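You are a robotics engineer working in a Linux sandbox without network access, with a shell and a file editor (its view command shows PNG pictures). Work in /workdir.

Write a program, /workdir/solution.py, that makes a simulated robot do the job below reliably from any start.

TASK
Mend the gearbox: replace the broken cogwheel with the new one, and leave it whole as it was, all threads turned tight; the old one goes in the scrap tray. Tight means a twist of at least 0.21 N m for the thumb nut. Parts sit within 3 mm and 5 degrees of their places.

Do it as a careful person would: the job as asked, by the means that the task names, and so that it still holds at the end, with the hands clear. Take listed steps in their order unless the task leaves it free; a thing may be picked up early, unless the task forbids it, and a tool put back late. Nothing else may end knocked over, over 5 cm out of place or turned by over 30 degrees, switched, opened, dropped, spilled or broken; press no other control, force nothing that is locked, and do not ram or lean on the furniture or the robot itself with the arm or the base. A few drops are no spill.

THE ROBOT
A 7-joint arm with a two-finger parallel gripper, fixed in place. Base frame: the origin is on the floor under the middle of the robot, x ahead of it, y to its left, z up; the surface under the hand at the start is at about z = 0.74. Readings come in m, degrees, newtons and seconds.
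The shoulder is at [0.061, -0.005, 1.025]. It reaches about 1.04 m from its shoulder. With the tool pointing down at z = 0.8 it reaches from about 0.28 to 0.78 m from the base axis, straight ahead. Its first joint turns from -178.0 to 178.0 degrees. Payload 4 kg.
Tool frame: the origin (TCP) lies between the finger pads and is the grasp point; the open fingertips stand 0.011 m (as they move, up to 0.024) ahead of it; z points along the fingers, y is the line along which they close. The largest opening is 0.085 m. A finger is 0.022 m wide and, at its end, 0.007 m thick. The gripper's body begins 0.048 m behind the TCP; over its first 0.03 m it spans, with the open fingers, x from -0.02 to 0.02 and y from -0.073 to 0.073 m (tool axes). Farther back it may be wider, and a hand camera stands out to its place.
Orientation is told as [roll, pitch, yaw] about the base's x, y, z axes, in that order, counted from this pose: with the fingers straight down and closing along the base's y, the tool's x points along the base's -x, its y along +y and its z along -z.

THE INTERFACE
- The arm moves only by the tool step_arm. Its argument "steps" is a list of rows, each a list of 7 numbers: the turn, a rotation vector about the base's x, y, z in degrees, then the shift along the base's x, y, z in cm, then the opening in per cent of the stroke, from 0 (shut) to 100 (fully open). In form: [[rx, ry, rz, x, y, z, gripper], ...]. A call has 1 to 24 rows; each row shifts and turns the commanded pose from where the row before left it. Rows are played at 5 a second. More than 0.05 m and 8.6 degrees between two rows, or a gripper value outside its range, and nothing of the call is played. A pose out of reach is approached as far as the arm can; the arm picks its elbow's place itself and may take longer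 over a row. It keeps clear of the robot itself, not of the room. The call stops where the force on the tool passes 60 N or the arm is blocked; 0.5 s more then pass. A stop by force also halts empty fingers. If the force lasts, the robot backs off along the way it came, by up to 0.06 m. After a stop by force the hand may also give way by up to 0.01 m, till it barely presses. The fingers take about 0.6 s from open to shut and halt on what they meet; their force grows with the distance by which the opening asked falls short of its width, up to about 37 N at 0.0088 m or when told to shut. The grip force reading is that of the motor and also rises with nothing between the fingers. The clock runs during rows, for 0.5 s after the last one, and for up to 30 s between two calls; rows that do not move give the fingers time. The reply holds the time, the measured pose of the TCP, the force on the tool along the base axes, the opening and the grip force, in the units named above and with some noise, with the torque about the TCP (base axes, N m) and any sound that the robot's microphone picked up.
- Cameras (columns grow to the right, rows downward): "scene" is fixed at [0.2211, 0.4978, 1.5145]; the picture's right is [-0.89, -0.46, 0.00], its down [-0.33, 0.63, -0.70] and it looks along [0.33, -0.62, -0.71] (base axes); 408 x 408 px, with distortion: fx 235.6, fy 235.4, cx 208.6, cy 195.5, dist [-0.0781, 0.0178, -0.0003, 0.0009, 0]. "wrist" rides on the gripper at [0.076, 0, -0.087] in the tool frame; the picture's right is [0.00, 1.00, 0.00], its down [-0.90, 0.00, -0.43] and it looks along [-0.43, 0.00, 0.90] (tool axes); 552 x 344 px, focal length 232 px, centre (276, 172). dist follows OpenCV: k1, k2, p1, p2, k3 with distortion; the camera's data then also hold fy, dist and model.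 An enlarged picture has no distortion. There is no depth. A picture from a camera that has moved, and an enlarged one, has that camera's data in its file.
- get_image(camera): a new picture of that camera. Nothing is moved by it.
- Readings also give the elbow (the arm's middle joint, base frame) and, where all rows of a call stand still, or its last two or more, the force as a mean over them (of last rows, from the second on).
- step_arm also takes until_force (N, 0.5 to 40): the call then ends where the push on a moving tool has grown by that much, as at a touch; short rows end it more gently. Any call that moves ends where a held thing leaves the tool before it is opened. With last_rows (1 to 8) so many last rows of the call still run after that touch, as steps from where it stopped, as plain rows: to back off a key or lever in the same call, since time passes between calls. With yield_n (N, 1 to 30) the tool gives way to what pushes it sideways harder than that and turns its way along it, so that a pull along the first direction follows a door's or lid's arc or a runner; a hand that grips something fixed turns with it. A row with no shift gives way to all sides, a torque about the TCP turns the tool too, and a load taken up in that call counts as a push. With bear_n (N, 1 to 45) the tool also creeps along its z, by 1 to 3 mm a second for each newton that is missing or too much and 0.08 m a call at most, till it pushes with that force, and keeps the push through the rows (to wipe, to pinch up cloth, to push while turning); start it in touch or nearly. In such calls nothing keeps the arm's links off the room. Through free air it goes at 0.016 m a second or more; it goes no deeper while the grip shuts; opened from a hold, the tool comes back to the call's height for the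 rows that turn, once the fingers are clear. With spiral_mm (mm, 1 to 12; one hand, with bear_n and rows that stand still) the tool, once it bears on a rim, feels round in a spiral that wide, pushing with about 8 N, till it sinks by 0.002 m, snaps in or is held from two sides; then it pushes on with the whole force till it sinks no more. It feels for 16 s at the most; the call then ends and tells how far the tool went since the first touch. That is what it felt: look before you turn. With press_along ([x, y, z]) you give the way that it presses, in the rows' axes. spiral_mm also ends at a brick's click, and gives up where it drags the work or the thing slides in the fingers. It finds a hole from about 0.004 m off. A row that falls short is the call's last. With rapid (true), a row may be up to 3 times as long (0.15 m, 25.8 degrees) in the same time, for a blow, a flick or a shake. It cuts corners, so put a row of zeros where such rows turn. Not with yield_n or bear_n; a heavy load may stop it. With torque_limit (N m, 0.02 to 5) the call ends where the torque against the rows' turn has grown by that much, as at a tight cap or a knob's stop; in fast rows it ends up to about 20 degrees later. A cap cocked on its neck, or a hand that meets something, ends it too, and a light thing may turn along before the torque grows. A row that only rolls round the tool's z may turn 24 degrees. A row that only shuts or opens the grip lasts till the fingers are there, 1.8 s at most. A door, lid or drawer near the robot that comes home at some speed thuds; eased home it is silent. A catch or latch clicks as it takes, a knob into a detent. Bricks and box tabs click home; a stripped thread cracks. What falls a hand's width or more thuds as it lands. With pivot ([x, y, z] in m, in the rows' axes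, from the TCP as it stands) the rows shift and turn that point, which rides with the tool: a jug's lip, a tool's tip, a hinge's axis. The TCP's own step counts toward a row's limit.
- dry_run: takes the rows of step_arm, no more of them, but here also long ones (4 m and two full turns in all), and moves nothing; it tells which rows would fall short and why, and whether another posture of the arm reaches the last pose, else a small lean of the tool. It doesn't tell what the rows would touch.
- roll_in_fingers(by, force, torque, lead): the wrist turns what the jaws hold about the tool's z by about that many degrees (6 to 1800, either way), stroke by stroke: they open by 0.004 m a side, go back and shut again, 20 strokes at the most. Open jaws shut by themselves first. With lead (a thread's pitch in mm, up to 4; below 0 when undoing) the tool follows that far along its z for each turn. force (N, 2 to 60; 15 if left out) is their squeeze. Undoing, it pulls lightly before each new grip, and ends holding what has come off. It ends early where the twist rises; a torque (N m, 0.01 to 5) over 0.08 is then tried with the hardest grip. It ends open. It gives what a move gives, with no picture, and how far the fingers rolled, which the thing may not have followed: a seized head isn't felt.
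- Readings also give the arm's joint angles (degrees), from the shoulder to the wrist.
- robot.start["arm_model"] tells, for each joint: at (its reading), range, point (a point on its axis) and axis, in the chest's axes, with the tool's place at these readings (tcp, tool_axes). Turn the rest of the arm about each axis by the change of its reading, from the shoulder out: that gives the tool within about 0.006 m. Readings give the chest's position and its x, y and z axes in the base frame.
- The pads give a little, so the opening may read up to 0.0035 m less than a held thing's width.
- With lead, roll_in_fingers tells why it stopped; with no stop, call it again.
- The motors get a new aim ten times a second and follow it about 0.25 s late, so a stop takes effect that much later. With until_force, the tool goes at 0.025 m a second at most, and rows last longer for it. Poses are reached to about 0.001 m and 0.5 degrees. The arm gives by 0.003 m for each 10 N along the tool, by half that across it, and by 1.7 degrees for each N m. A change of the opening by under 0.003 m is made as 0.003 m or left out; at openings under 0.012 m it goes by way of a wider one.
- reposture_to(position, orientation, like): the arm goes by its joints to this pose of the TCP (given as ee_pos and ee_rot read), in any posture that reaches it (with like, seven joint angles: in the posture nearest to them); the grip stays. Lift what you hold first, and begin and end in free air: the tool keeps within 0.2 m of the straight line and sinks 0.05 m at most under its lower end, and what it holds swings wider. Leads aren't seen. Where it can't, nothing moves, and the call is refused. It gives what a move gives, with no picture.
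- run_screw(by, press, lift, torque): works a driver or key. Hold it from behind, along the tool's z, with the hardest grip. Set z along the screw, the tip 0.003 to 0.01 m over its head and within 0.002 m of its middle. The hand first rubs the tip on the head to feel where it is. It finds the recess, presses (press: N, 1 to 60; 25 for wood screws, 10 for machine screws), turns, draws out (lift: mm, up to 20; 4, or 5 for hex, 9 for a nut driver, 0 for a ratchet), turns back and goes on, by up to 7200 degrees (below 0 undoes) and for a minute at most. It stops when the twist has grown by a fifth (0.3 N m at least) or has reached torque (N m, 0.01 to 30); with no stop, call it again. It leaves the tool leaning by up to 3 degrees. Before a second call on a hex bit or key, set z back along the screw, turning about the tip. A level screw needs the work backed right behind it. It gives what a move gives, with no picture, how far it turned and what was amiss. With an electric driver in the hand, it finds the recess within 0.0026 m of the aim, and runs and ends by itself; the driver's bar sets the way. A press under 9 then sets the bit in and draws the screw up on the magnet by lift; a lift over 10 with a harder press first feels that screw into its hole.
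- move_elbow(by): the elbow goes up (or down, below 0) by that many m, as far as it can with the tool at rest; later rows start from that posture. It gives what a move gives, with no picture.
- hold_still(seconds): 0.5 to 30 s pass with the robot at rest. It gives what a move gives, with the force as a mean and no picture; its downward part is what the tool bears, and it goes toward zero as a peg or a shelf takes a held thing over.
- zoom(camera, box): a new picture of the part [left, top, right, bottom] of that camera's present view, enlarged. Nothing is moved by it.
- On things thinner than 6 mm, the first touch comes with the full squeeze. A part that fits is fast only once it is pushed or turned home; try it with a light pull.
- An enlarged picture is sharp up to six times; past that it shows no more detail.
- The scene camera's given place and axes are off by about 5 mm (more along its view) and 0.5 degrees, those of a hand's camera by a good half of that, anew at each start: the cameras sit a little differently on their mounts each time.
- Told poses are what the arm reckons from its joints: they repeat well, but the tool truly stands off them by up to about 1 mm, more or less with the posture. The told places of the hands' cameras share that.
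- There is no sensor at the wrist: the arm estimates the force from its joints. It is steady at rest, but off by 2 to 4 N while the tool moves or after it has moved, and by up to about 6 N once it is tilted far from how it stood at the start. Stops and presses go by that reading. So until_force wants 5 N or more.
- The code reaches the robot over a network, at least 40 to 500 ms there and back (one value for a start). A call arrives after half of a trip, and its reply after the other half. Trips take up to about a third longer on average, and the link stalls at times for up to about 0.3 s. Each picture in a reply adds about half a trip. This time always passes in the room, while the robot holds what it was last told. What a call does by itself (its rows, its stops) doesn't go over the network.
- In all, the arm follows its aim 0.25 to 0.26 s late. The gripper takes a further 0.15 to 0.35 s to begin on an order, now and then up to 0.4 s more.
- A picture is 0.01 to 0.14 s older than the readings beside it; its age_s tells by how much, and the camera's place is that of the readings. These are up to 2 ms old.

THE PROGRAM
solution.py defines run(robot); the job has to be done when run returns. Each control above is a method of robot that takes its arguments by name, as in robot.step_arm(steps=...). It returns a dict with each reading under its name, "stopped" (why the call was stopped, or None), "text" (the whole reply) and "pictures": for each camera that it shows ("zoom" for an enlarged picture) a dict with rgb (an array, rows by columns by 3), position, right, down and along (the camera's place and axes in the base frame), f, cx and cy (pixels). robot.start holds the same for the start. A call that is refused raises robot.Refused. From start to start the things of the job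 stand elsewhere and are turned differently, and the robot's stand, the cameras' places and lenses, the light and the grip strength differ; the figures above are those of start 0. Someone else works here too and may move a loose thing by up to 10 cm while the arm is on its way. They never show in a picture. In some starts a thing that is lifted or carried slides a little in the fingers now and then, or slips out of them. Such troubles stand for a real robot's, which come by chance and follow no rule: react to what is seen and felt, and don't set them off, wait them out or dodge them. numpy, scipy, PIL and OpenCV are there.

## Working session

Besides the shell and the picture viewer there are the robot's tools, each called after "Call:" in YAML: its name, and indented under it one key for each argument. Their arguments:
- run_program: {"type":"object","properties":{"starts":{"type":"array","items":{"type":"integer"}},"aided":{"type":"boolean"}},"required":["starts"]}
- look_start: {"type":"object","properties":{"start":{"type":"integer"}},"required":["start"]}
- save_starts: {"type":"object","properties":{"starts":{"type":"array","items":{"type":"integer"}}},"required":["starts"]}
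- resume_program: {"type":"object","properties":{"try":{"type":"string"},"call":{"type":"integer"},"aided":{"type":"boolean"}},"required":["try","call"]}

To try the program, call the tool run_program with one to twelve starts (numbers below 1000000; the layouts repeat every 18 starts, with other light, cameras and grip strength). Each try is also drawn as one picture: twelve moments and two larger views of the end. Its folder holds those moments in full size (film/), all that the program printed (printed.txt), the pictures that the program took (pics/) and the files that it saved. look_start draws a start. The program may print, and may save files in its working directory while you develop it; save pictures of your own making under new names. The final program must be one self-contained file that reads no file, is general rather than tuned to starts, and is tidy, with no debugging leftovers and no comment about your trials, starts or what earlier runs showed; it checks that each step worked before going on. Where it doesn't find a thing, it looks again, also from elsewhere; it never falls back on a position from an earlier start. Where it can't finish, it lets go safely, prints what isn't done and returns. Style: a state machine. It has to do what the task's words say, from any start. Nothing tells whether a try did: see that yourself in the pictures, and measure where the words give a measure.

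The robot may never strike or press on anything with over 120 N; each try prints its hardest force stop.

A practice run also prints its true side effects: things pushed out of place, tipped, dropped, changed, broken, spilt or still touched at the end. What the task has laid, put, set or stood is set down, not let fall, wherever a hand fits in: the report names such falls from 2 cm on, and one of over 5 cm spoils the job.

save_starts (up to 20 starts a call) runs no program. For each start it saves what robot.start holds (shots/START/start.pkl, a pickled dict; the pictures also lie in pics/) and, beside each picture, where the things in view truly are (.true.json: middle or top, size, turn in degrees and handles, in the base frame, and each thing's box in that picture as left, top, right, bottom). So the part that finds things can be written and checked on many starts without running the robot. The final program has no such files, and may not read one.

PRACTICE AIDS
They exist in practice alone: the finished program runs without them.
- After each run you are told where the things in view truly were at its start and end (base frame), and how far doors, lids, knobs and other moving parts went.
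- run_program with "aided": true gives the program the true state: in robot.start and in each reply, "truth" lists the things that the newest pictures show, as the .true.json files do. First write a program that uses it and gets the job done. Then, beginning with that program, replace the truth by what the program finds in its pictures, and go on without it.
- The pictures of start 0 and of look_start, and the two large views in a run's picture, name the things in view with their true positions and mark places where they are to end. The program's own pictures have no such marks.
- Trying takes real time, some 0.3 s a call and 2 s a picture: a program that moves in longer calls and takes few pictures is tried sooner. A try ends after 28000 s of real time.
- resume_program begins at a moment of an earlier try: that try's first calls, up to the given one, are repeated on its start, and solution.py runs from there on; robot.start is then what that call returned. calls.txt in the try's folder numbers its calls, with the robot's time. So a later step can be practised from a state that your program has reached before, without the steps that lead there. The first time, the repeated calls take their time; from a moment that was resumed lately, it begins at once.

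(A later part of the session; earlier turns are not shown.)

```bash
cd /workdir; python3 brief.py runs/030_* | cut -c1-220 | head -100
```

```text
##### runs/030_start120 931.8 s 510 calls
##### runs/030_start121 910.3 s 536 calls
  grasp new cogwheel 428.6 #268  s0.13
  search new cogwheel 434.2 #272  fallen [([0.507,0.438,0.758],0,0.89,423)] fallen [([0.507,0.438,0.758],0,0.92,462)]
##### runs/030_start122 993.5 s 528 calls
##### runs/030_start123 995.4 s 554 calls
  insert hand wheel 902.2 #503  #504:left the tool #504:thud
  recover hand wheel 903.9 #504  
  search hand wheel 905.4 #505  fallen [([0.586,0.08,0.748],0,0.83,100) fallen [([0.586,0.08,0.748],0,0.87,107)]
##### runs/030_start124 957.5 s 521 calls
##### runs/030_start125 895.1 s 526 calls
  scrap broken cogwheel 431.9 #245  s0.66 HTrue[-0.1,0.3,50.8][0.3,0.0]s0.90 <yaw+0 tilt12 cam+0.2 slope12 room32> s0.94 s0.76
##### runs/030_start126 828.0 s 507 calls
##### runs/030_start127 1112.0 s 580 calls
  miss bearing bar 586.1 #336  
  search bearing bar 588.0 #338  fallen [([0.508,-0.181,0.745],1,0.81,320)] fallen [([0.508,-0.181,0.745],0,0.86,409)]
  lift thumb nut 861.2 #461  #463:left the tool
  recover thumb nut 864.4 #463  
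  search thumb nut 865.9 #464  fallen [([0.691,0.21,0.747],0,0.87,148) fallen [([0.691,0.21,0.747],0,0.9,157)]
##### runs/030_start128 1137.1 s 616 calls
  scrap broken cogwheel 448.7 #247  s0.79 HTrue[-0.0,-0.0,50.7][0.2,-0.2]s0.92 <yaw+1 tilt10 cam+0.2 slope10 room31> s0.93 s0.75
  insert output gear 536.6 #309  HTrue[-0.5,0.1,40.0][0.5,-0.1]s0.95 HTrue[-0.6,0.0,40.1][0.5,-0.1]s0.97
  lift thumb nut 773.0 #437  #439:left the tool
  recover thumb nut 776.4 #439  
  search thumb nut 777.9 #440  fallen [([0.609,-0.393,0.753],90,0.78,166) fallen [([0.609,-0.393,0.753],90,0.82,168)
  approach thumb nut 821.8 #458  <yaw+32 tilt17 cam-0.3 sw75 room4>
  grasp thumb nut 827.0 #459  <yaw+32 tilt17 cam-0.3 sw75 room4>
  regrip thumb nut 840.7 #467  <yaw+23 tilt55 cam+0.8 slope20 room-12> s0.98 fallen [([0.604,-0.258,0.747],0,0.97,178)
  grasp hand wheel 1048.4 #565  sNone
  search hand wheel 1054.7 #569  fallen [([0.568,0.065,0.748],0,0.91,116) fallen [([0.568,0.065,0.748],0,0.91,118)]
##### runs/030_start129 1870.5 s 884 calls
  miss thumb nut 576.5 #353  
  search thumb nut 578.7 #355  fallen [([0.485,0.105,0.747],0,0.92,160) fallen [([0.485,0.105,0.747],0,0.95,171)
  search thumb nut 800.0 #452  fallen [([0.736,0.277,0.813],0,0.86,144) fallen [([0.736,0.277,0.813],0,0.91,162)
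  approach thumb nut 845.9 #473  <yaw+50 tilt4 cam+0.1 sw4 room3>
  grasp thumb nut 849.2 #474  <yaw+50 tilt4 cam+0.1 sw4 room3>
  search thumb nut 1155.7 #594  fallen [([0.735,0.277,0.814],0,0.86,145) fallen [([0.735,0.277,0.814],0,0.93,165)
  approach thumb nut 1202.5 #614  <yaw+50 tilt4 cam+0.1 sw4 room4>
  grasp thumb nut 1206.9 #616  <yaw+50 tilt4 cam+0.1 sw4 room4>
  recover thumb nut 1424.3 #707  
  search thumb nut 1425.6 #708  fallen [([0.771,0.273,0.771],90,0.54,54)] fallen [([0.771,0.273,0.771],90,0.72,126)
  approach thumb nut 1467.8 #728  <yaw+3 tilt16 cam+0.2 sw100 room2>
  grasp thumb nut 1473.8 #730  <yaw+3 tilt16 cam+0.2 sw100 room2>
  regrip thumb nut 1487.5 #739  <yaw-139 tilt10 cam+0.2 slope90 room23>
  search thumb nut 1506.7 #750  fallen [([0.605,0.295,0.754],89,0.75,126) fallen [([0.605,0.295,0.753],90,0.87,156)
  approach thumb nut 1547.2 #768  <yaw+44 tilt30 cam+0.5 sw60 room2>
  grasp thumb nut 1555.6 #772  <yaw+44 tilt30 cam+0.5 sw60 room2>
  regrip thumb nut 1569.9 #780  <yaw+86 tilt46 cam-0.7 slope14 room-8> s0.91 fallen [([0.598,0.301,0.747],0,0.95,173)
  tighten thumb nut 1764.6 #875  #876:rolled: 360.0 NOTIGHT #879:rolled: 360.0 NOTIGHT #882:rolled: 360.0 NOTIGHT
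  give_up thumb nut 1870.5 #884 a thumb nut does not get tight 
##### runs/030_start130 1175.3 s 618 calls
  scrap broken cogwheel 490.2 #247  s0.53 HTrue[-0.7,0.2,49.5][0.4,0.1]s0.87 <yaw-0 tilt8 cam+0.1 slope8 room32> s0.83 s0.71
  insert output gear 587.6 #306  HTrue[1.8,-0.1,34.2][0.2,0.1]s0.87 HTrue[1.8,-0.1,34.2][0.4,0.1]s0.89 HTrue[2.1,-0.3,34.2][0.1,0.6]s0.90 HTrue[1.7,-0.3,34.1][0.2,0.5]s0.87 HTrue[1.8,-0.2,34.2][0.0,0.4]s0.85 HTrue[-0.1,-
##### runs/030_start131 1144.9 s 635 calls
  park thumb nut 325.9 #168  #169:left the tool
  recover thumb nut 327.5 #169  
  search thumb nut 328.9 #170  fallen [([0.664,-0.467,0.748],179,0.7,107) fallen [([0.665,-0.467,0.748],179,0.87,221)]
  approach thumb nut 374.9 #191  <yaw+67 tilt55 cam+0.8 sw125 room6>
  grasp thumb nut 380.0 #193  <yaw+67 tilt55 cam+0.8 sw125 room6>
  lift thumb nut 392.9 #199  #200:left the tool
  recover thumb nut 394.6 #200  
  search thumb nut 396.1 #201  fallen [([0.662,-0.468,0.748],178,0.74,163) fallen [([0.662,-0.468,0.748],180,0.85,212)]
  approach thumb nut 443.5 #222  <yaw+67 tilt55 cam+0.8 sw125 room6>
  grasp thumb nut 447.5 #223  <yaw+67 tilt55 cam+0.8 sw125 room6>
  park thumb nut 463.8 #231  <yaw+68 tilt35 cam-0.6 slope90 room10>
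  search thumb nut 481.1 #241  fallen [([0.536,-0.416,0.754],90,0.77,146) fallen [([0.536,-0.416,0.754],90,0.82,166)
  approach thumb nut 529.9 #263  <yaw+71 tilt55 cam+0.8 sw35 room3>
  grasp thumb nut 532.7 #264  <yaw+71 tilt55 cam+0.8 sw35 room3>
  park thumb nut 547.4 #272  <yaw+69 tilt15 cam-0.3 slope20 room2> s0.94 fallen [([0.539,-0.412,0.747],0,0.96,176)
  scrap broken cogwheel 675.8 #366  s0.55 HTrue[0.4,-0.2,49.9][0.1,-0.1]s0.91 <yaw-0 tilt8 cam+0.1 slope8 room31> s0.67 s0.71
```

```bash
cd /workdir && f(){ awk "/#$2 /{p=1} p{print} /#$3 /{exit}" runs/$1/log.txt | sed -e 's/the force on the tool changed by as much as was asked.*/TOUCH/' -e 's/np.float64//' -e 's/, / /g' | cut -c5-150; echo; }; f 030_start129 383 452
```

```text
#383 2 636.5 [0.4858 0.1056 0.7904] e [0.4 0.3 -0.6] [-0.2 0.0 -107.3] F [1.0 -1.0 1.0] w 0.0472 0.1 j [-33.0 106.0 28.0] 
#384 2 637.5 [0.4857 0.1056 0.7903] e [0.3 0.3 -0.7] [-0.2 0.0 -107.3] F [1.0 -1.0 0.0] w 0.0472 0.0 j [-33.0 106.0 28.0] 
#385 6 639.3 [0.4856 0.1052 0.7658] e [0.2 -0.1 -0.2] [-0.2 0.0 -107.3] F [1.0 -1.0 0.0] w 0.0472 0.0 j [-31.0 107.0 27.0] 
#386 1 641.1 [0.4856 0.1052 0.7656] e [0.2 -0.1 -0.4] [-0.2 0.0 -107.3] F [1.0 -1.0 0.0] w 0.0268 46.1 j [-31.0 107.0 27.0] 
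ift thumb nut 641.1 call 386
#387 5 642.7 [0.4856 0.1054 0.7854] e [0.2 0.1 -0.6] [-0.2 0.0 -107.4] F [2.0 -1.0 1.0] w 0.0268 45.6 j [-32.0 106.0 28.0] 
#388 4 644.2 [0.4857 0.1054 0.8628] e [0.3 0.1 0.2] [-0.2 0.0 -107.3] F [1.0 -1.0 -1.0] w 0.0268 46.4 j [-39.0 102.0 33.0] 
nsert thumb nut 644.2 call 388
#389 8 646.9 [0.7379 0.2767 0.8614] e [-0.3 0.5 -1.2] [2.4 1.8 -107.2] F [2.0 0.0 -1.0] w 0.0268 45.5 j [-31.0 12.0 47.0] 
#390 2 647.9 [0.7388 0.2759 0.8634] e [0.6 -0.3 0.8] [2.3 1.9 -107.3] F [1.0 -0.0 -1.0] w 0.0268 45.3 j [-31.0 11.0 48.0] 
#391 2 648.9 [0.7383 0.2759 0.8631] e [0.1 -0.3 0.5] [2.7 2.2 -107.3] F [1.0 0.0 -1.0] w 0.0268 45.7 j [-31.0 15.0 46.0] 
#392 get_image [([0.74 0.277 0.845] 180.0 4) ([0.56 -0.114 0.747] -120.0 0)]
  plate 1.0 [-0.1 -0.2 0.0]
#393 zoom [([0.739 0.277 0.845] 180.0 4) ([0.56 -0.114 0.747] -120.0 0)]
  hold True [1.0 0.2 25.2] [-0.4 -0.1] s0.98
#394 2 650.3 [0.7371 0.2746 0.8437] e [0.3 -0.3 -0.5] [1.9 1.8 -107.3] F [1.0 -0.0 -2.0] w 0.0268 45.5 j [-31.0 15.0 46.0] 
#395 4 651.8 [0.7373 0.2754 0.8385] e [0.5 0.5 13.4] [1.8 1.9 -107.3] F [3.0 -0.0 -0.0] w 0.0268 45.9 j [-31.0 16.0 46.0] ['stopped in row 4: TOUC
#396 3 653.1 [0.7373 0.2753 0.8384] e [0.5 0.4 13.3] [1.9 2.0 -107.4] F [3.0 -0.0 0.0] w 0.0268 45.2 j [-31.0 17.0 46.0] ['stopped in row 3: TOUCH
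crew thumb nut 653.1 call 396
#397 1 654.0 [0.7374 0.2755 0.8384] e [0.1 0.2 -2.0] [1.9 1.6 -107.4] F [6.0 1.0 -3.0] w 0.0268 45.8 j [-30.0 15.0 46.0] 
#398 5 656.3 [0.7354 0.2767 0.8376] e [-1.9 1.4 -2.8] [1.2 -2.5 -7.9] F [2.0 2.0 -1.0] w 0.0275 45.3 j [-45.0 18.0 142.0] 
#399 1 657.3 [0.7365 0.2762 0.8378] e [-0.8 0.9 0.9] [1.6 -2.8 -7.9] F [1.0 3.0 2.0] w 0.0268 46.4 j [-46.0 19.0 142.0] 
#400 13 663.1 [0.736 0.2779 0.8357] e [-1.3 2.6 -0.2] [-1.1 -3.3 52.3] F [0.0 3.0 0.0] w 0.0268 45.1 j [46.0 23.0 -141.0] 
#401 1 663.9 [0.736 0.2779 0.8357] e [-1.3 2.6 -1.7] [-1.1 -3.3 52.3] F [1.0 3.0 -1.0] w 0.0265 46.0 j [46.0 23.0 -141.0] 
#402 2 664.9 [0.736 0.2779 0.8358] e [-1.3 2.6 -5.1] [-1.0 -3.3 52.2] F [2.0 3.0 -6.0] w 0.0265 45.8 j [46.0 23.0 -141.0] 
#403 1 665.7 [0.736 0.2779 0.8358] e [-1.3 2.6 -1.6] [-1.0 -3.3 52.3] F [1.0 3.0 -1.0] w 0.0265 45.9 j [46.0 23.0 -141.0] 
#404 1 667.2 [0.7361 0.2779 0.8359] e [-1.2 2.6 -1.5] [-1.1 -3.3 52.2] F [1.0 -1.0 0.0] w 0.0364 0.1 j [46.0 23.0 -141.0] 
#405 13 673.0 [0.7372 0.2742 0.8364] e [-0.1 -1.1 -1.0] [1.8 -2.6 -7.8] F [1.0 -0.0 1.0] w 0.0364 0.1 j [-29.0 20.0 145.0] 
#406 2 674.0 [0.7364 0.2755 0.8398] e [-1.1 -0.4 -0.6] [1.1 -2.6 -7.9] F [1.0 -0.0 -0.0] w 0.0364 0.1 j [-29.0 17.0 145.0] 
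#407 2 675.0 [0.7375 0.2756 0.8405] e [0.0 -0.3 0.1] [1.5 -2.2 -7.9] F [1.0 0.0 -0.0] w 0.0364 0.1 j [-29.0 16.0 146.0] 
#408 1 676.2 [0.7377 0.2765 0.8407] e [0.2 0.6 0.3] [1.2 -1.9 -7.9] F [2.0 2.0 -1.0] w 0.0281 45.7 j [-29.0 12.0 147.0] 
#409 13 682.1 [0.7353 0.2768 0.8397] e [-2.2 0.9 0.3] [-0.9 -1.9 51.9] F [-6.0 -0.0 0.0] w 0.0268 45.9 j [45.0 16.0 -144.0] 
#410 1 683.5 [0.7354 0.2768 0.8399] e [-2.1 0.9 0.5] [-0.9 -1.9 51.7] F [1.0 0.0 -0.0] w 0.0356 0.0 j [45.0 16.0 -144.0] 
#411 13 689.6 [0.7381 0.2757 0.8392] e [0.6 -0.2 -0.2] [1.2 -2.0 -7.7] F [0.0 1.0 -1.0] w 0.0356 0.1 j [-26.0 13.0 147.0] 
#412 2 690.6 [0.7382 0.2756 0.8394] e [0.7 -0.3 0.0] [1.2 -2.1 -7.8] F [0.0 1.0 -1.0] w 0.0356 0.1 j [-26.0 13.0 147.0] 
#413 1 691.9 [0.7383 0.2763 0.8399] e [0.8 0.4 0.5] [1.4 -2.1 -7.8] F [1.0 2.0 -0.0] w 0.0281 46.2 j [-26.0 13.0 147.0] 
#414 13 697.8 [0.7356 0.2772 0.8384] e [-1.9 1.3 0.1] [-0.8 -1.9 52.0] F [-4.0 0.0 -1.0] w 0.0268 45.6 j [46.0 15.0 -144.0] 
#415 1 699.3 [0.7355 0.2773 0.8384] e [-2.0 1.4 0.1] [-0.9 -1.9 51.8] F [1.0 -1.0 -1.0] w 0.0356 0.0 j [45.0 16.0 -144.0] 
#416 13 705.2 [0.7381 0.2758 0.8376] e [0.6 -0.1 -0.7] [1.3 -2.1 -7.6] F [1.0 -0.0 -1.0] w 0.0356 0.1 j [-26.0 14.0 147.0] 
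#417 2 706.2 [0.7381 0.2759 0.8381] e [0.6 -0.0 -0.2] [1.2 -2.2 -7.8] F [2.0 -1.0 -1.0] w 0.0356 0.1 j [-26.0 14.0 147.0] 
#418 1 707.5 [0.7382 0.2766 0.8382] e [0.7 0.7 -0.1] [1.3 -2.2 -7.8] F [2.0 1.0 -0.0] w 0.0281 46.4 j [-26.0 14.0 147.0] 
#419 13 713.3 [0.7353 0.2771 0.837] e [-2.2 1.2 -0.3] [-1.0 -2.1 52.0] F [-3.0 2.0 1.0] w 0.0268 45.9 j [46.0 17.0 -144.0] 
#420 1 715.0 [0.7353 0.277 0.837] e [-2.2 1.1 -0.3] [-1.0 -2.0 51.8] F [1.0 -0.0 1.0] w 0.0356 0.0 j [46.0 17.0 -144.0] 
#421 13 721.0 [0.738 0.2758 0.8366] e [0.5 -0.1 -0.7] [1.4 -2.0 -7.9] F [1.0 0.0 -1.0] w 0.0356 0.2 j [-24.0 14.0 147.0] 
#422 2 722.0 [0.738 0.2758 0.8365] e [0.5 -0.1 -0.8] [1.4 -2.0 -8.0] F [1.0 0.0 -1.0] w 0.0356 0.1 j [-24.0 14.0 147.0] 
#423 1 723.2 [0.7383 0.2764 0.8367] e [0.8 0.5 -0.6] [1.4 -2.0 -8.0] F [2.0 2.0 -0.0] w 0.0281 45.9 j [-24.0 14.0 147.0] 
#424 13 729.1 [0.7357 0.2772 0.8357] e [-1.8 1.3 -0.6] [-0.9 -1.8 52.0] F [-4.0 0.0 -1.0] w 0.0268 46.3 j [46.0 16.0 -144.0] 
#425 1 730.8 [0.7357 0.2772 0.8357] e [-1.8 1.3 -0.6] [-0.9 -1.8 51.8] F [2.0 -0.0 -1.0] w 0.0356 0.0 j [46.0 16.0 -144.0] 
#426 13 736.7 [0.7386 0.2752 0.8348] e [1.1 -0.7 -1.5] [1.3 -2.1 -7.8] F [0.0 1.0 -1.0] w 0.0356 0.0 j [-31.0 14.0 146.0] 
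#427 2 737.7 [0.7385 0.2752 0.835] e [1.0 -0.7 -1.3] [1.4 -2.0 -7.9] F [0.0 1.0 -1.0] w 0.0356 0.2 j [-31.0 14.0 146.0] 
#428 2 738.7 [0.7377 0.2764 0.8364] e [0.2 0.5 0.1] [1.4 -2.0 -7.9] F [1.0 0.0 -0.0] w 0.0356 0.1 j [-31.0 15.0 146.0] 
#429 1 739.9 [0.737 0.2766 0.8372] e [-0.5 0.7 0.9] [1.1 -2.1 -7.9] F [-2.0 0.0 -0.0] w 0.0281 45.7 j [-30.0 14.0 146.0] 
#430 13 745.9 [0.7349 0.2765 0.8361] e [-2.6 0.6 0.9] [-1.1 -1.7 51.8] F [-7.0 -1.0 2.0] w 0.0268 45.6 j [46.0 16.0 -144.0] 
#431 1 747.5 [0.7349 0.2765 0.836] e [-2.6 0.6 0.8] [-1.1 -1.7 51.5] F [0.0 -0.0 -0.0] w 0.0356 0.0 j [46.0 17.0 -144.0] 
#432 13 753.5 [0.7371 0.2759 0.8349] e [-0.4 -0.0 -0.3] [0.9 -2.2 -7.6] F [1.0 0.0 -1.0] w 0.0356 0.0 j [-30.0 15.0 146.0] 
#433 2 754.6 [0.7371 0.2762 0.8353] e [-0.4 0.3 0.1] [0.9 -2.2 -7.8] F [1.0 0.0 -1.0] w 0.0356 0.0 j [-29.0 15.0 146.0] 
#434 1 755.8 [0.737 0.2768 0.8356] e [-0.5 0.9 0.4] [1.0 -2.2 -7.8] F [1.0 2.0 -0.0] w 0.0281 46.2 j [-29.0 15.0 146.0] 
#435 13 761.8 [0.7349 0.2766 0.8345] e [-2.6 0.7 0.3] [-1.0 -1.9 51.9] F [-4.0 -0.0 2.0] w 0.0268 45.9 j [44.0 18.0 -144.0] 
#436 1 763.4 [0.7349 0.2765 0.8345] e [-2.6 0.6 0.3] [-1.0 -1.9 51.6] F [0.0 -1.0 0.0] w 0.0356 0.1 j [44.0 18.0 -144.0] 
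#437 13 769.4 [0.7369 0.2761 0.8334] e [-0.6 0.2 -0.8] [1.1 -2.0 -7.9] F [1.0 -1.0 -2.0] w 0.0356 0.0 j [-28.0 15.0 146.0] 
#438 2 770.5 [0.7367 0.2767 0.8344] e [-0.8 0.8 0.2] [1.1 -2.0 -7.8] F [2.0 -1.0 -2.0] w 0.0356 0.1 j [-28.0 15.0 146.0] 
#439 2 771.5 [0.7374 0.2752 0.8334] e [-0.1 -0.7 -0.8] [1.1 -2.0 -7.9] F [2.0 -1.0 -2.0] w 0.0356 0.0 j [-28.0 15.0 146.0] 
#440 2 772.5 [0.738 0.2764 0.835] e [0.5 0.5 0.8] [1.4 -2.4 -7.9] F [2.0 -1.0 -2.0] w 0.0356 0.0 j [-28.0 17.0 146.0] 
#441 1 773.7 [0.738 0.2764 0.835] e [0.0 0.0 0.0] [1.4 -2.4 -7.9] F [2.0 -1.0 -2.0] w 0.0281 45.7 j [-28.0 17.0 146.0] 
#442 9 777.9 [0.7377 0.2754 0.8347] e [-0.3 -1.0 0.4] [-2.1 1.9 148.5] F [-1.0 -2.0 2.0] w 0.0281 45.8 j [36.0 19.0 -48.0] 
#443 1 779.1 [0.7379 0.2761 0.8338] e [-0.1 -0.3 -0.5] [-2.5 1.8 148.2] F [1.0 0.0 -0.0] w 0.036 0.1 j [35.0 20.0 -48.0] 
#444 3 780.6 [0.7385 0.2762 0.8338] e [0.5 -0.2 -0.5] [-0.1 3.0 -157.7] F [1.0 -1.0 0.0] w 0.036 0.1 j [-0.0 18.0 0.0] 
#445 2 781.6 [0.7373 0.2756 0.8336] e [-0.2 -0.3 0.1] [0.1 2.5 -157.7] F [1.0 -1.0 0.0] w 0.036 0.0 j [-0.0 17.0 0.0] 
ighten thumb nut 781.6 call 445
#446 roll_in_fingers 793.9 [0.737 0.2774 0.8332] e [-0.5 1.5 -0.3] [-0.1 2.5 -157.3] F [2.0 -1.0 0.0] w 0.0409 0.0 j [-0.0 17.0 0.0] ['fingers rol
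#447 1 794.7 [0.737 0.2774 0.8332] e [0.0 0.0 0.0] [-0.1 2.5 -157.3] F [2.0 -1.0 -0.0] w 0.0409 0.2 j [-0.0 17.0 0.0] 
elease thumb nut 794.7 call 447
#448 1 796.0 [0.737 0.2774 0.8332] e [0.0 0.0 0.0] [-0.1 2.5 -157.3] F [2.0 -1.0 0.0] w 0.0436 0.1 j [-0.0 17.0 0.0] 
#449 1 796.8 [0.7351 0.2768 0.8617] e [-0.7 -0.0 -1.5] [-0.2 2.7 -157.3] F [2.0 -0.0 -2.0] w 0.0436 0.1 j [-0.0 14.0 1.0] 
#450 1 797.9 [0.7356 0.277 0.8719] e [-0.2 0.2 -0.1] [-0.2 3.1 -157.3] F [2.0 1.0 -1.0] w 0.0436 0.1 j [-0.0 13.0 1.0] 
#451 7 800.0 [0.7384 0.2765 0.8721] e [0.2 0.3 0.1] [2.7 2.4 -106.9] F [0.0 -0.0 -0.0] w 0.0436 0.0 j [-4.0 13.0 51.0] 
#452 zoom [([0.736 0.277 0.813] 132.0 0) ([0.56 -0.114 0.747] -120.0 0)]
```

```bash
cd /workdir && f(){ awk "/#$2 /{p=1} p{print} /#$3 /{exit}" runs/$1/log.txt | sed -e 's/the force on the tool changed by as much as was asked.*/TOUCH/' -e 's/np.float64//' -e 's/, / /g' | cut -c5-135; echo; }; f 030_start129 692 707;  f 030_start129 818 836; f 030_start129 872 884; grep -E "plate|^== insert" runs/030_start129/log.txt | tr '\n' ' ' | sed 's/  */ /g' | cut -c1-900
```

```text
#692 1 1383.1 [0.7369 0.2762 0.8417] e [0.4 0.2 2.4] [1.1 -2.7 -8.1] F [0.0 -1.0 4.0] w 0.0268 45.4 j [-30.0 17.0 145.0] 
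#693 13 1388.9 [0.7367 0.2757 0.8416] e [0.2 -0.3 3.3] [-2.0 -2.2 52.0] F [2.0 -0.0 5.0] w 0.0268 46.2 j [36.0 19.0 -144.0] 
#694 1 1389.8 [0.7367 0.2758 0.8416] e [0.2 -0.2 0.8] [-2.0 -2.2 52.0] F [2.0 0.0 3.0] w 0.0268 46.7 j [36.0 19.0 -144.0] 
#695 2 1390.8 [0.7363 0.2761 0.8428] e [-0.2 0.1 -1.5] [-2.0 -2.1 52.2] F [2.0 1.0 -1.0] w 0.0268 45.8 j [36.0 19.0 -144.0] 
#696 1 1391.6 [0.7367 0.2758 0.8417] e [0.2 -0.2 0.9] [-2.0 -2.2 52.2] F [2.0 0.0 1.0] w 0.0268 45.7 j [36.0 19.0 -144.0] 
#697 1 1392.8 [0.7363 0.2759 0.8399] e [-0.2 -0.1 -0.9] [-2.0 -2.1 52.2] F [2.0 0.0 0.0] w 0.0356 0.1 j [36.0 20.0 -144.0] 
#698 13 1398.8 [0.737 0.2757 0.84] e [0.5 -0.3 -0.8] [1.1 -2.6 -7.9] F [0.0 -0.0 -0.0] w 0.0356 0.1 j [-40.0 16.0 144.0] 
#699 2 1399.8 [0.7372 0.2755 0.84] e [-0.3 -0.4 -0.4] [1.1 -1.9 -7.8] F [0.0 -0.0 1.0] w 0.0356 0.0 j [-40.0 13.0 145.0] 
#700 1 1401.2 [0.7371 0.2757 0.84] e [-0.4 -0.2 -0.4] [1.2 -1.9 -7.8] F [0.0 1.0 1.0] w 0.0284 45.2 j [-40.0 13.0 145.0] 
#701 13 1407.1 [0.7409 0.2704 0.8408] e [3.4 -5.5 1.4] [-1.9 -2.1 51.5] F [4.0 -5.0 2.0] w 0.0275 45.2 j [43.0 16.0 -144.0] 
#702 1 1408.5 [0.741 0.2703 0.8408] e [3.5 -5.6 1.4] [-1.9 -2.0 51.4] F [1.0 1.0 1.0] w 0.0364 0.1 j [43.0 16.0 -144.0] 
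#703 13 1414.6 [0.738 0.2758 0.8389] e [0.5 -0.1 -0.5] [1.2 -2.3 -7.8] F [2.0 0.0 -0.0] w 0.0364 0.0 j [-20.0 15.0 147.0] 
#704 2 1415.6 [0.7378 0.276 0.8382] e [0.3 0.1 -1.2] [1.2 -2.2 -7.9] F [2.0 1.0 -0.0] w 0.0364 0.1 j [-20.0 15.0 147.0] 
#705 2 1416.9 [0.737 0.2755 0.8387] e [-0.5 -0.4 -0.7] [0.8 -1.8 -7.9] F [2.0 0.0 0.0] w 0.0364 0.0 j [-20.0 12.0 148.0] 
#706 1 1418.3 [0.7371 0.2754 0.8391] e [-0.4 -0.5 -0.3] [0.9 -1.8 -7.9] F [2.0 0.0 -0.0] w 0.0 36.7 j [-20.0 12.0 148.0] 
#707 13 1424.3 [0.7375 0.2762 0.8386] e [0.0 0.3 0.3] [-1.3 -1.8 52.1] F [2.0 -0.0 -1.0] w 0.0 36.7 j [37.0 15.0 -145.0] 

#818 1 1625.7 [0.597 0.3015 0.7654] e [-1.0 0.2 -0.6] [0.0 -0.2 -107.4] F [0.0 -0.0 -1.0] w 0.0281 45.1 j [8.0 66.0 48.0] 
ift thumb nut 1625.7 call 818
#819 5 1627.3 [0.5975 0.3016 0.7858] e [-0.5 0.3 -0.2] [0.0 -0.2 -107.4] F [2.0 1.0 -1.0] w 0.0281 46.3 j [8.0 66.0 48.0] 
#820 4 1628.7 [0.5976 0.3011 0.8627] e [-0.4 -0.2 0.3] [0.0 -0.2 -107.4] F [1.0 -1.0 -1.0] w 0.0281 46.0 j [8.0 62.0 48.0] 
nsert thumb nut 1628.7 call 820
#821 5 1630.5 [0.7384 0.2759 0.8616] e [0.2 -0.3 -0.8] [2.2 1.6 -107.3] F [1.0 -1.0 -2.0] w 0.0281 45.9 j [8.0 10.0 51.0] 
#822 get_image [([0.74 0.277 0.844] 164.0 2) ([0.56 -0.114 0.747] -120.0 0)]
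  plate 0.59 [-0.1 0.8 0.0]
#823 zoom [([0.739 0.277 0.844] 164.0 2) ([0.56 -0.114 0.747] -120.0 0)]
  hold True [1.2 -0.1 24.9] [-0.6 1.2] s1.00
#824 2 1631.9 [0.7367 0.2749 0.8429] e [-0.1 -0.2 -1.0] [2.5 0.4 -107.3] F [0.0 0.0 -3.0] w 0.0281 46.0 j [8.0 15.0 51.0] 
#825 2 1632.9 [0.7366 0.2749 0.8444] e [-0.2 -0.2 0.5] [2.6 0.4 -107.3] F [-0.0 -0.0 -2.0] w 0.0281 45.8 j [8.0 14.0 51.0] 
#826 4 1634.4 [0.7361 0.2759 0.8392] e [-0.7 0.8 14.3] [2.5 0.4 -107.3] F [0.0 -0.0 -1.0] w 0.0281 45.9 j [8.0 15.0 51.0] ['stopped
#827 3 1635.6 [0.7368 0.2757 0.8393] e [0.0 0.6 14.4] [2.7 0.7 -107.3] F [0.0 -1.0 -1.0] w 0.0281 45.6 j [8.0 16.0 51.0] ['stopped 
crew thumb nut 1635.6 call 827
#828 1 1636.5 [0.7367 0.2756 0.8413] e [-0.1 -0.1 0.0] [2.6 0.7 -107.2] F [0.0 -0.0 -2.0] w 0.0281 46.1 j [8.0 16.0 51.0] 
#829 5 1638.8 [0.7369 0.2749 0.8409] e [0.1 -0.8 -0.4] [0.1 -2.9 -8.0] F [1.0 0.0 -1.0] w 0.0281 46.1 j [-28.0 16.0 145.0] 
#830 1 1639.6 [0.737 0.2755 0.8396] e [0.2 -0.2 1.8] [0.2 -3.0 -8.2] F [0.0 0.0 2.0] w 0.0281 45.9 j [-28.0 16.0 145.0] 
#831 13 1645.4 [0.7368 0.2746 0.8389] e [0.0 -1.1 2.1] [-2.3 -1.6 51.9] F [-0.0 -1.0 4.0] w 0.0281 45.5 j [47.0 18.0 -143.0] 
#832 1 1646.2 [0.7368 0.2747 0.8389] e [0.0 -1.0 0.6] [-2.4 -1.7 51.8] F [1.0 -1.0 2.0] w 0.0281 45.6 j [47.0 19.0 -143.0] 
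#833 2 1647.3 [0.7359 0.2758 0.8405] e [-0.9 0.1 -1.3] [-2.3 -1.6 52.1] F [1.0 -0.0 -2.0] w 0.0281 45.5 j [47.0 18.0 -143.0] 
#834 1 1648.1 [0.7363 0.2754 0.8389] e [-0.5 -0.3 0.6] [-2.3 -1.6 52.2] F [0.0 -1.0 0.0] w 0.0281 45.7 j [47.0 19.0 -143.0] 
#835 1 1649.5 [0.7363 0.2756 0.8378] e [-0.5 -0.1 -0.5] [-2.3 -1.6 52.2] F [1.0 0.0 -1.0] w 0.0364 0.1 j [47.0 19.0 -143.0] 
#836 13 1655.3 [0.7367 0.2759 0.8382] e [-0.1 0.2 -0.1] [0.2 -2.8 -7.5] F [2.0 0.0 0.0] w 0.0364 0.0 j [-35.0 16.0 145.0] 

#872 9 1760.3 [0.7319 0.2789 0.8353] e [-5.6 3.0 1.8] [-1.5 1.0 148.0] F [-8.0 2.0 3.0] w 0.0268 45.7 j [34.0 17.0 -49.0] 
#873 1 1762.0 [0.7323 0.2789 0.8352] e [-5.2 3.0 1.7] [-1.4 1.0 147.8] F [0.0 0.0 -1.0] w 0.0356 0.1 j [34.0 17.0 -50.0] 
#874 3 1763.6 [0.7372 0.2761 0.8333] e [-0.3 0.2 -0.2] [0.1 2.6 -157.5] F [2.0 0.0 -0.0] w 0.0356 0.1 j [-1.0 17.0 0.0] 
#875 2 1764.6 [0.7372 0.2761 0.8333] e [-0.3 0.2 -0.2] [0.0 2.6 -157.8] F [2.0 1.0 -0.0] w 0.0356 0.1 j [-1.0 17.0 0.0] 
ighten thumb nut 1764.6 call 875
#876 roll_in_fingers 1798.3 [0.7334 0.2774 0.8358] e [-4.1 1.5 2.3] [0.3 2.9 -157.9] F [1.0 0.0 -0.0] w 0.0416 0.1 j [-1.0 22.0 -1.
#877 1 1799.2 [0.7334 0.2774 0.8357] e [0.0 0.0 -0.1] [0.3 2.9 -157.9] F [1.0 0.0 -0.0] w 0.0416 0.0 j [-1.0 22.0 -1.0] 
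#878 1 1800.0 [0.7377 0.2759 0.8336] e [0.2 -0.0 0.1] [-0.2 2.4 -157.9] F [2.0 0.0 -0.0] w 0.0416 0.1 j [-1.0 16.0 -0.0] 
#879 roll_in_fingers 1833.5 [0.7321 0.2777 0.8364] e [-5.4 1.8 2.9] [-0.2 2.5 -157.9] F [-0.0 -0.0 -1.0] w 0.0416 0.1 j [-2.0 20.0 
#880 1 1834.3 [0.7321 0.2777 0.8364] e [0.0 0.0 0.0] [-0.2 2.5 -157.8] F [-0.0 -0.0 -1.0] w 0.0416 0.0 j [-2.0 20.0 -1.0] 
#881 1 1835.1 [0.7372 0.2753 0.8335] e [-0.3 -0.6 0.0] [-0.2 2.5 -157.9] F [0.0 0.0 -1.0] w 0.0416 0.2 j [-2.0 17.0 -0.0] 
#882 roll_in_fingers 1868.9 [0.7332 0.2779 0.8343] e [-4.3 2.0 0.8] [-0.3 2.5 -158.0] F [1.0 -1.0 -1.0] w 0.0416 0.0 j [-3.0 19.0 -
#883 1 1869.7 [0.7333 0.2779 0.8345] e [0.1 0.0 0.2] [-0.2 2.5 -158.0] F [1.0 -1.0 -1.0] w 0.0416 0.0 j [-3.0 19.0 -1.0] 
#884 1 1870.5 [0.7377 0.2766 0.8343] e [0.2 0.7 0.8] [0.2 2.6 -158.0] F [1.0 -0.0 -2.0] w 0.0416 0.0 j [-3.0 16.0 -1.0] 

 plate 0.92 [-0.2, -0.0, 0.0] plate 0.97 [-0.0, 0.0, 0.0] plate 0.82 [-0.2, -0.5, 0.0] plate 0.86 [-0.2, -0.4, 0.0] plate 0.93 [-0.3, -0.8, 0.0] plate 0.9 [-0.3, -0.0, 0.0] == insert new cogwheel 477.6 call 274 plate 0.61 [-0.3, -0.8, 0.0] == insert output gear 517.9 call 306 plate 0.63 [0.1, -0.0, 0.0] == insert bearing bar 551.4 call 333 plate 0.73 [-0.3, 0.3, 0.0] == insert thumb nut 644.2 call 388 plate 1.0 [-0.1, -0.2, 0.0] == insert thumb nut 991.7 call 531 plate 0.66 [0.2, 0.1, 0.0] == insert thumb nut 1353.5 call 674 plate 0.63 [-0.3, 0.5, 0.0] == insert thumb nut 1487.5 call 739 == insert thumb nut 1569.9 call 780 == insert thumb nut 1628.7 call 820 plate 0.59 [-0.1, 0.8, 0.0] 
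```

```bash
cd /workdir; ls; wc -l src/*; cat build.py
```

```text
brief.py
brief2.py
build.py
collect.py
dbg.py
debug_tail.py
drops.py
exp1.py
exp_drop.py
exp_hand.py
exp_rim.py
exp_rim2.py
exp_steep.py
held.pkl
held.py
kin.py
lib0.py
lib1.py
log.txt
mont.py
mounts.pkl
pics
rundbg.py
runs
sheet.py
shots
solution.py
src
src_v1
src_v2
start0
t1.py
t10.py
t11.py
t12.py
t13.py
t14.py
t15.py
t16.py
t17.py
t18.py
t19.py
t2.py
t20.py
t3.py
t30.py
t31.py
t32.py
t33.py
t34.py
t35.py
t36.py
t4.py
t5.py
t6.py
t7.py
t8.py
t9.py
tray_items.pkl
util.py
v
vis0.py
  114 src/a_head.py
  124 src/b_shapes.py
  123 src/c_view.py
  216 src/d_fit.py
   50 src/e_bench.py
  177 src/f_hand.py
  771 src/g_job.py
 1575 total
import sys,glob
s=''.join(open(f).read() for f in sorted(glob.glob('/workdir/src/[a-z]_*.py')))
if 'final' not in sys.argv:
    s+=open('/workdir/debug_tail.py').read()
    for f in sys.argv[1:]: s+=open(f).read()
open('/workdir/solution.py','w').write(s); compile(s,'solution.py','exec'); print(len(s.split('\n')),'lines')
```

```bash
cd /workdir; cat src/a_head.py src/f_hand.py
```

```text
"""Mends the gearbox: takes it apart, scraps the broken cogwheel, fits the new one and puts it together again."""
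from copy import copy
from dataclasses import dataclass, replace
from functools import cached_property

import cv2
import numpy as np
from scipy import ndimage
from scipy.spatial.transform import Rotation

MM = 0.001
TABLE = 0.740
TRAVEL = TABLE + 0.132
UP = np.array([0.0, 0.0, 1.0])
DOWN = np.diag([-1.0, 1.0, -1.0])
CAMERA_IN_TOOL = np.array([0.0763, 0.0, -0.0865])
CAMERA_AXES = np.array([[0.0, 1.0, 0.0], [-0.9028, 0.0, -0.43], [-0.43, 0.0, 0.9028]])
BUMP = 15.0    # N; more than this is a real touch, however the arm stands
MOUNT_SPREAD = np.array([3.0, 3.0, 4.0, 0.4, 0.4, 0.4])


# Geometry. Angles are in degrees; a tilt is a turn about a level axis.

def turn(vector):
    return Rotation.from_rotvec(vector, degrees=True).as_matrix()


def spin(yaw):
    return turn([0.0, 0.0, yaw])


def tilted(tilt):
    return turn([tilt[0], tilt[1], 0.0])


def tilt_of(up):
    """The tilt that takes the vertical to `up`."""
    axis = np.array([-up[1], up[0] + 1e-12])
    size = np.linalg.norm(axis)
    return axis / size * np.degrees(np.arctan2(size, up[2]))


def angle_between(a, b):
    """How far two sets of axes are turned against each other."""
    return np.degrees(np.arccos(np.clip((np.sum(a * b, axis=(-2, -1)) - 1) / 2, -1, 1)))


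def heading(vector):
    return np.degrees(np.arctan2(vector[1], vector[0]))


def nearest(angle, period, to):
    return angle + period * round((to - angle) / period)


def at_height(point, z):
    return np.array([point[0], point[1], z])


def distance_to_line(points, a, b):
    share = np.clip((points - a) @ (b - a) / max((b - a) @ (b - a), 1e-12), 0, 1)
    return np.linalg.norm(points - a - share[..., None] * (b - a), axis=-1)


def tool_axes(yaw, tilt):
    return tilted(tilt) @ spin(yaw) @ DOWN


def yaw_and_tilt(axes, about_yaw):
    tilt = tilt_of(-axes[:, 2])
    return nearest(heading(-(tilted(tilt).T @ axes)[:, 0]), 360, about_yaw), tilt


def attitude(reading):
    return Rotation.from_euler('xyz', reading['ee_rot'], degrees=True).as_matrix() @ DOWN


def tip_ahead(width):
    """How far the fingertips stand ahead of the TCP at this opening."""
    return np.sqrt(0.05706 ** 2 - (width / 2 - 0.005) ** 2) - 0.032


def hand_blocks(width):
    """The fingers at this opening, as the corners of blocks in the tool's frame."""
    half, tip = width / 2, tip_ahead(width)
    sections = [(0.012, half, half + 0.009, tip), (0.012, half, half + 0.011, tip - 0.02),
                (0.013, half, half + 0.022, tip - 0.038), (0.021, 0.012, 0.07, -0.053)]
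    return np.array([[[x, sign * y, z] for dx, y0, y1, z in pair for x in (dx, -dx) for y in (y0, y1)]
                     for sign in (1, -1) for pair in zip(sections, sections[1:])])


class Pose:
    """A place and its axes. Of a thing in a picture, `score` is the share of its `count` edge points that were met."""

    def __init__(self, at, axes=np.eye(3), score=0.0, count=0):
        self.at, self.axes, self.score, self.count = np.array(at, float), axes, score, count

    def __matmul__(self, inner):
        return Pose(self.at + self.axes @ inner.at, self.axes @ inner.axes, inner.score, inner.count)

    @property
    def inverse(self):
        return Pose(-self.at @ self.axes, self.axes.T)

    @property
    def yaw(self):
        return heading(self.axes[:, 0])

    @property
    def slope(self):
        return np.linalg.norm(tilt_of(self.axes[:, 2]))

    def point(self, along, up=0.0, across=0.0):
        return self.at + self.axes @ np.array([along, across, up]) * MM


class Dropped(Exception):
    """The part that was held has left the fingers."""


class Stuck(Exception):
    """The job can't go on."""


class Hand:
    """Moves the tool by poses. The yaw is counted on without wrapping, as the wrist can't turn for ever."""

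    def __init__(self, robot):
        self.robot, self.reading = robot, robot.start
        self.opening, self.holding, self.mount = 100.0, None, np.zeros(6)
        model = robot.start['arm_model']
        shoulder, elbow, wrist = (np.array(model['point'][k]) for k in (1, 3, 5))
        self.shoulder = np.array(robot.start['chest position']) + [model['point'][0][0], 0, shoulder[2]]
        self.span = np.linalg.norm(elbow - shoulder) + np.linalg.norm(wrist - elbow) - 0.005
        self.length = np.linalg.norm(model['tcp'] - wrist)
        self.lens = robot.start['pictures']['wrist']
        self.resync(0.0)

    @property
    def tcp(self):
        return np.array(self.reading['ee_pos'])

    @property
    def pose(self):
        return Pose(self.tcp, attitude(self.reading))

    @property
    def width(self):
        return self.reading['width']

    @property
    def axes(self):
        return tool_axes(self.yaw, self.tilt)

    def resync(self, about_yaw):
        self.aim = self.tcp
        self.yaw, self.tilt = yaw_and_tilt(self.pose.axes, about_yaw)

    def easy_yaw(self, point):
        """The yaw at which the wrist is in the middle of its range."""
        return heading(point - self.shoulder) - 180

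    def usable_yaw(self, point, yaw):
        return self.easy_yaw(point) + np.clip(yaw - self.easy_yaw(point), -135, 135)

    def can_take(self, tool, rise):
        """Tells whether the arm and its wrist get to this pose of the tool, and to `rise` over it."""
        wrist = tool.at + rise * UP - self.length * tool.axes[:, 2] - self.shoulder
        x, y, z = wrist[:2] / np.linalg.norm(wrist[:2]) @ tool.axes[:2]
        return (0.32 < np.linalg.norm(wrist) < self.span and tool.axes[2, 2] < -0.56 and z > -0.37
                and abs(heading([x, y])) < 145)

    def lean(self, point, tilt=(0.0, 0.0)):
        """`tilt`, with as much more lean outward as it takes to reach `point`."""
        tilt = np.array(tilt, float)
        for _ in range(3):
            wrist = point + self.length * tilted(tilt) @ UP - self.shoulder
            out = np.linalg.norm(wrist[:2])
            excess = max(out - np.sqrt(max(self.span ** 2 - wrist[2] ** 2, 0)), 0)
            tilt += np.array([wrist[1], -wrist[0]]) / out * np.degrees(min(excess / self.length, 0.3))
        return tilt

    def play(self, rows, yaw=None, **options):
        """Plays rows that end at the pose just noted. Tells whether they all ran."""
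        self.reading = self.robot.step_arm(steps=[[float(v) for v in row] for row in rows], **options)
        done = not self.reading['stopped'] and 'out of reach' not in self.reading['text']
        if not done:
            self.resync(self.yaw if yaw is None else yaw)
        if self.holding and self.width < self.holding - 0.006:
            raise Dropped
        return done

    def move(self, point, yaw=None, tilt=(0.0, 0.0), pace=0.045, rest=0, **options):
        """Goes along a straight line, leaning where the reach asks for it. Tells whether it got there."""
        first = np.r_[self.aim, self.yaw, self.tilt]
        last = np.r_[point, self.yaw if yaw is None else yaw, tilt]
        count = max(1, int(np.ceil(np.linalg.norm(last[:3] - first[:3]) / pace)))
        while True:
            poses = np.linspace(first, last, count + 1)
            for pose in poses[1:]:
                pose[4:] = self.lean(pose[:3], pose[4:])
            frames = Rotation.from_matrix([tool_axes(pose[3], pose[4:]) for pose in poses])
            turns = (frames[1:] * frames[:-1].inv()).as_rotvec(degrees=True)
            if np.linalg.norm(turns, axis=1).max() < 8.4 and abs(last[3] - first[3]) / count < 8.4:
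                break
            count += 1
        rows = np.c_[turns, np.diff(poses[:, :3], axis=0) * 100, np.full(count, self.opening)].tolist()
        for start in range(0, count, 20):
            end = min(start + 20, count)
            self.aim, self.yaw, self.tilt = poses[end, :3], poses[end, 3], poses[end, 4:]
            still = [[0] * 6 + [self.opening]] * (rest if end == count else 0)
            if not self.play(rows[start:end] + still, (poses[start, 3] + self.yaw) / 2, **options):
                return False
        return True

    def settle(self, point, yaw=None, tilt=(0.0, 0.0)):
        """Moves through free air and makes sure that the tool has arrived."""
        for _ in range(3):
            arrived = self.move(point, yaw, tilt, rest=1)
            if arrived and np.linalg.norm(self.tcp - self.aim) < MM and angle_between(self.pose.axes, self.axes) < 0.6:
                return True
            self.resync(self.yaw)
            if np.linalg.norm(self.reading['wrist_force']) > BUMP:
                return False
        return arrived

    def shift(self, up, **options):
        return self.move(self.aim + up * UP, tilt=self.tilt, **options)

    def back_off(self, distance):
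        self.move(self.aim - distance * self.axes[:, 2], tilt=self.tilt)

    def rise(self, height, **options):
        if self.aim[2] < height - 2 * MM:
            self.shift(height - self.aim[2], **options)

    def travel(self, point, yaw=None, height=TRAVEL):
        """Up to `height`, and across to above `point`."""
        self.rise(height)
        if not self.settle(at_height(point, height), self.usable_yaw(point, self.yaw) if yaw is None else yaw):
            raise Stuck('the arm is held up on its way')

    def descend(self, tool):
        """Turns over this pose of the tool and comes straight down to it. Tells whether it got there."""
        yaw, tilt = yaw_and_tilt(tool.axes, self.easy_yaw(tool.at))
        return (self.move(at_height(tool.at, max(self.aim[2], tool.at[2])), yaw, tilt)
                and self.move(tool.at, yaw, tilt, pace=0.01, until_force=BUMP) and self.settle(tool.at, yaw, tilt))

    def feel(self, point, force=7.0):
        """Goes straight to a point or to a touch, which a tilted arm feels less well. Tells whether it touched."""
        yaw, tilt = self.yaw, self.tilt
        while True:
            before = np.linalg.norm(self.tcp - point)
            if self.move(point, yaw, tilt, pace=0.005, until_force=force + np.linalg.norm(tilt) / 10):
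                return False
            if before - np.linalg.norm(self.tcp - point) < 0.7 * MM:
                return True

    def jaws(self, width):
        self.opening = float(np.clip(width / 0.085 * 100, 0, 100))
        if width > 0:
            self.holding = None
        self.play([[0] * 6 + [self.opening]])

    def roll(self, degrees, rise=0.0):
        """Turns about the tool's own axis, anticlockwise as seen from above."""
        count = int(abs(degrees) / 23.5) + 1
        row = [*(-self.axes[:, 2] * degrees / count), 0, 0, rise * 100 / count, self.opening]
        self.yaw, self.aim = self.yaw + degrees, self.aim + rise * UP
        return self.play([row] * count, self.yaw - degrees / 2)

    def tug(self):
        """Pulls lightly on what is held. If it comes along, the hand stays up and True is told."""
        before = self.tcp[2]
        self.shift(3.5 * MM, rest=1)
        if self.tcp[2] - before > 2.0 * MM:
            return True
        self.shift(-3.5 * MM)
        return False

    def look(self, point=None, radius=None):
        """A picture, enlarged to the ball of `radius` round `point` where that is small enough."""
        if radius is not None and radius < 0.06:
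            q = CAMERA_AXES @ ((point - self.tcp) @ self.pose.axes - CAMERA_IN_TOOL - self.mount[:3] * MM)
            size = np.array(self.lens['rgb'].shape[1::-1])
            half = size / size[1] * np.clip(self.lens['f'] * radius / q[2], size[1] / 12, size[1] / 2 - 1)
            middle = np.clip(size / 2 + self.lens['f'] * q[:2] / q[2], half, size - half)
            reply = self.robot.zoom(camera='wrist', box=[float(v) for v in (*(middle - half), *(middle + half))])
        else:
            reply = self.robot.get_image(camera='wrist')
        return View(next(iter(reply['pictures'].values())), self.reading, self.mount)
```

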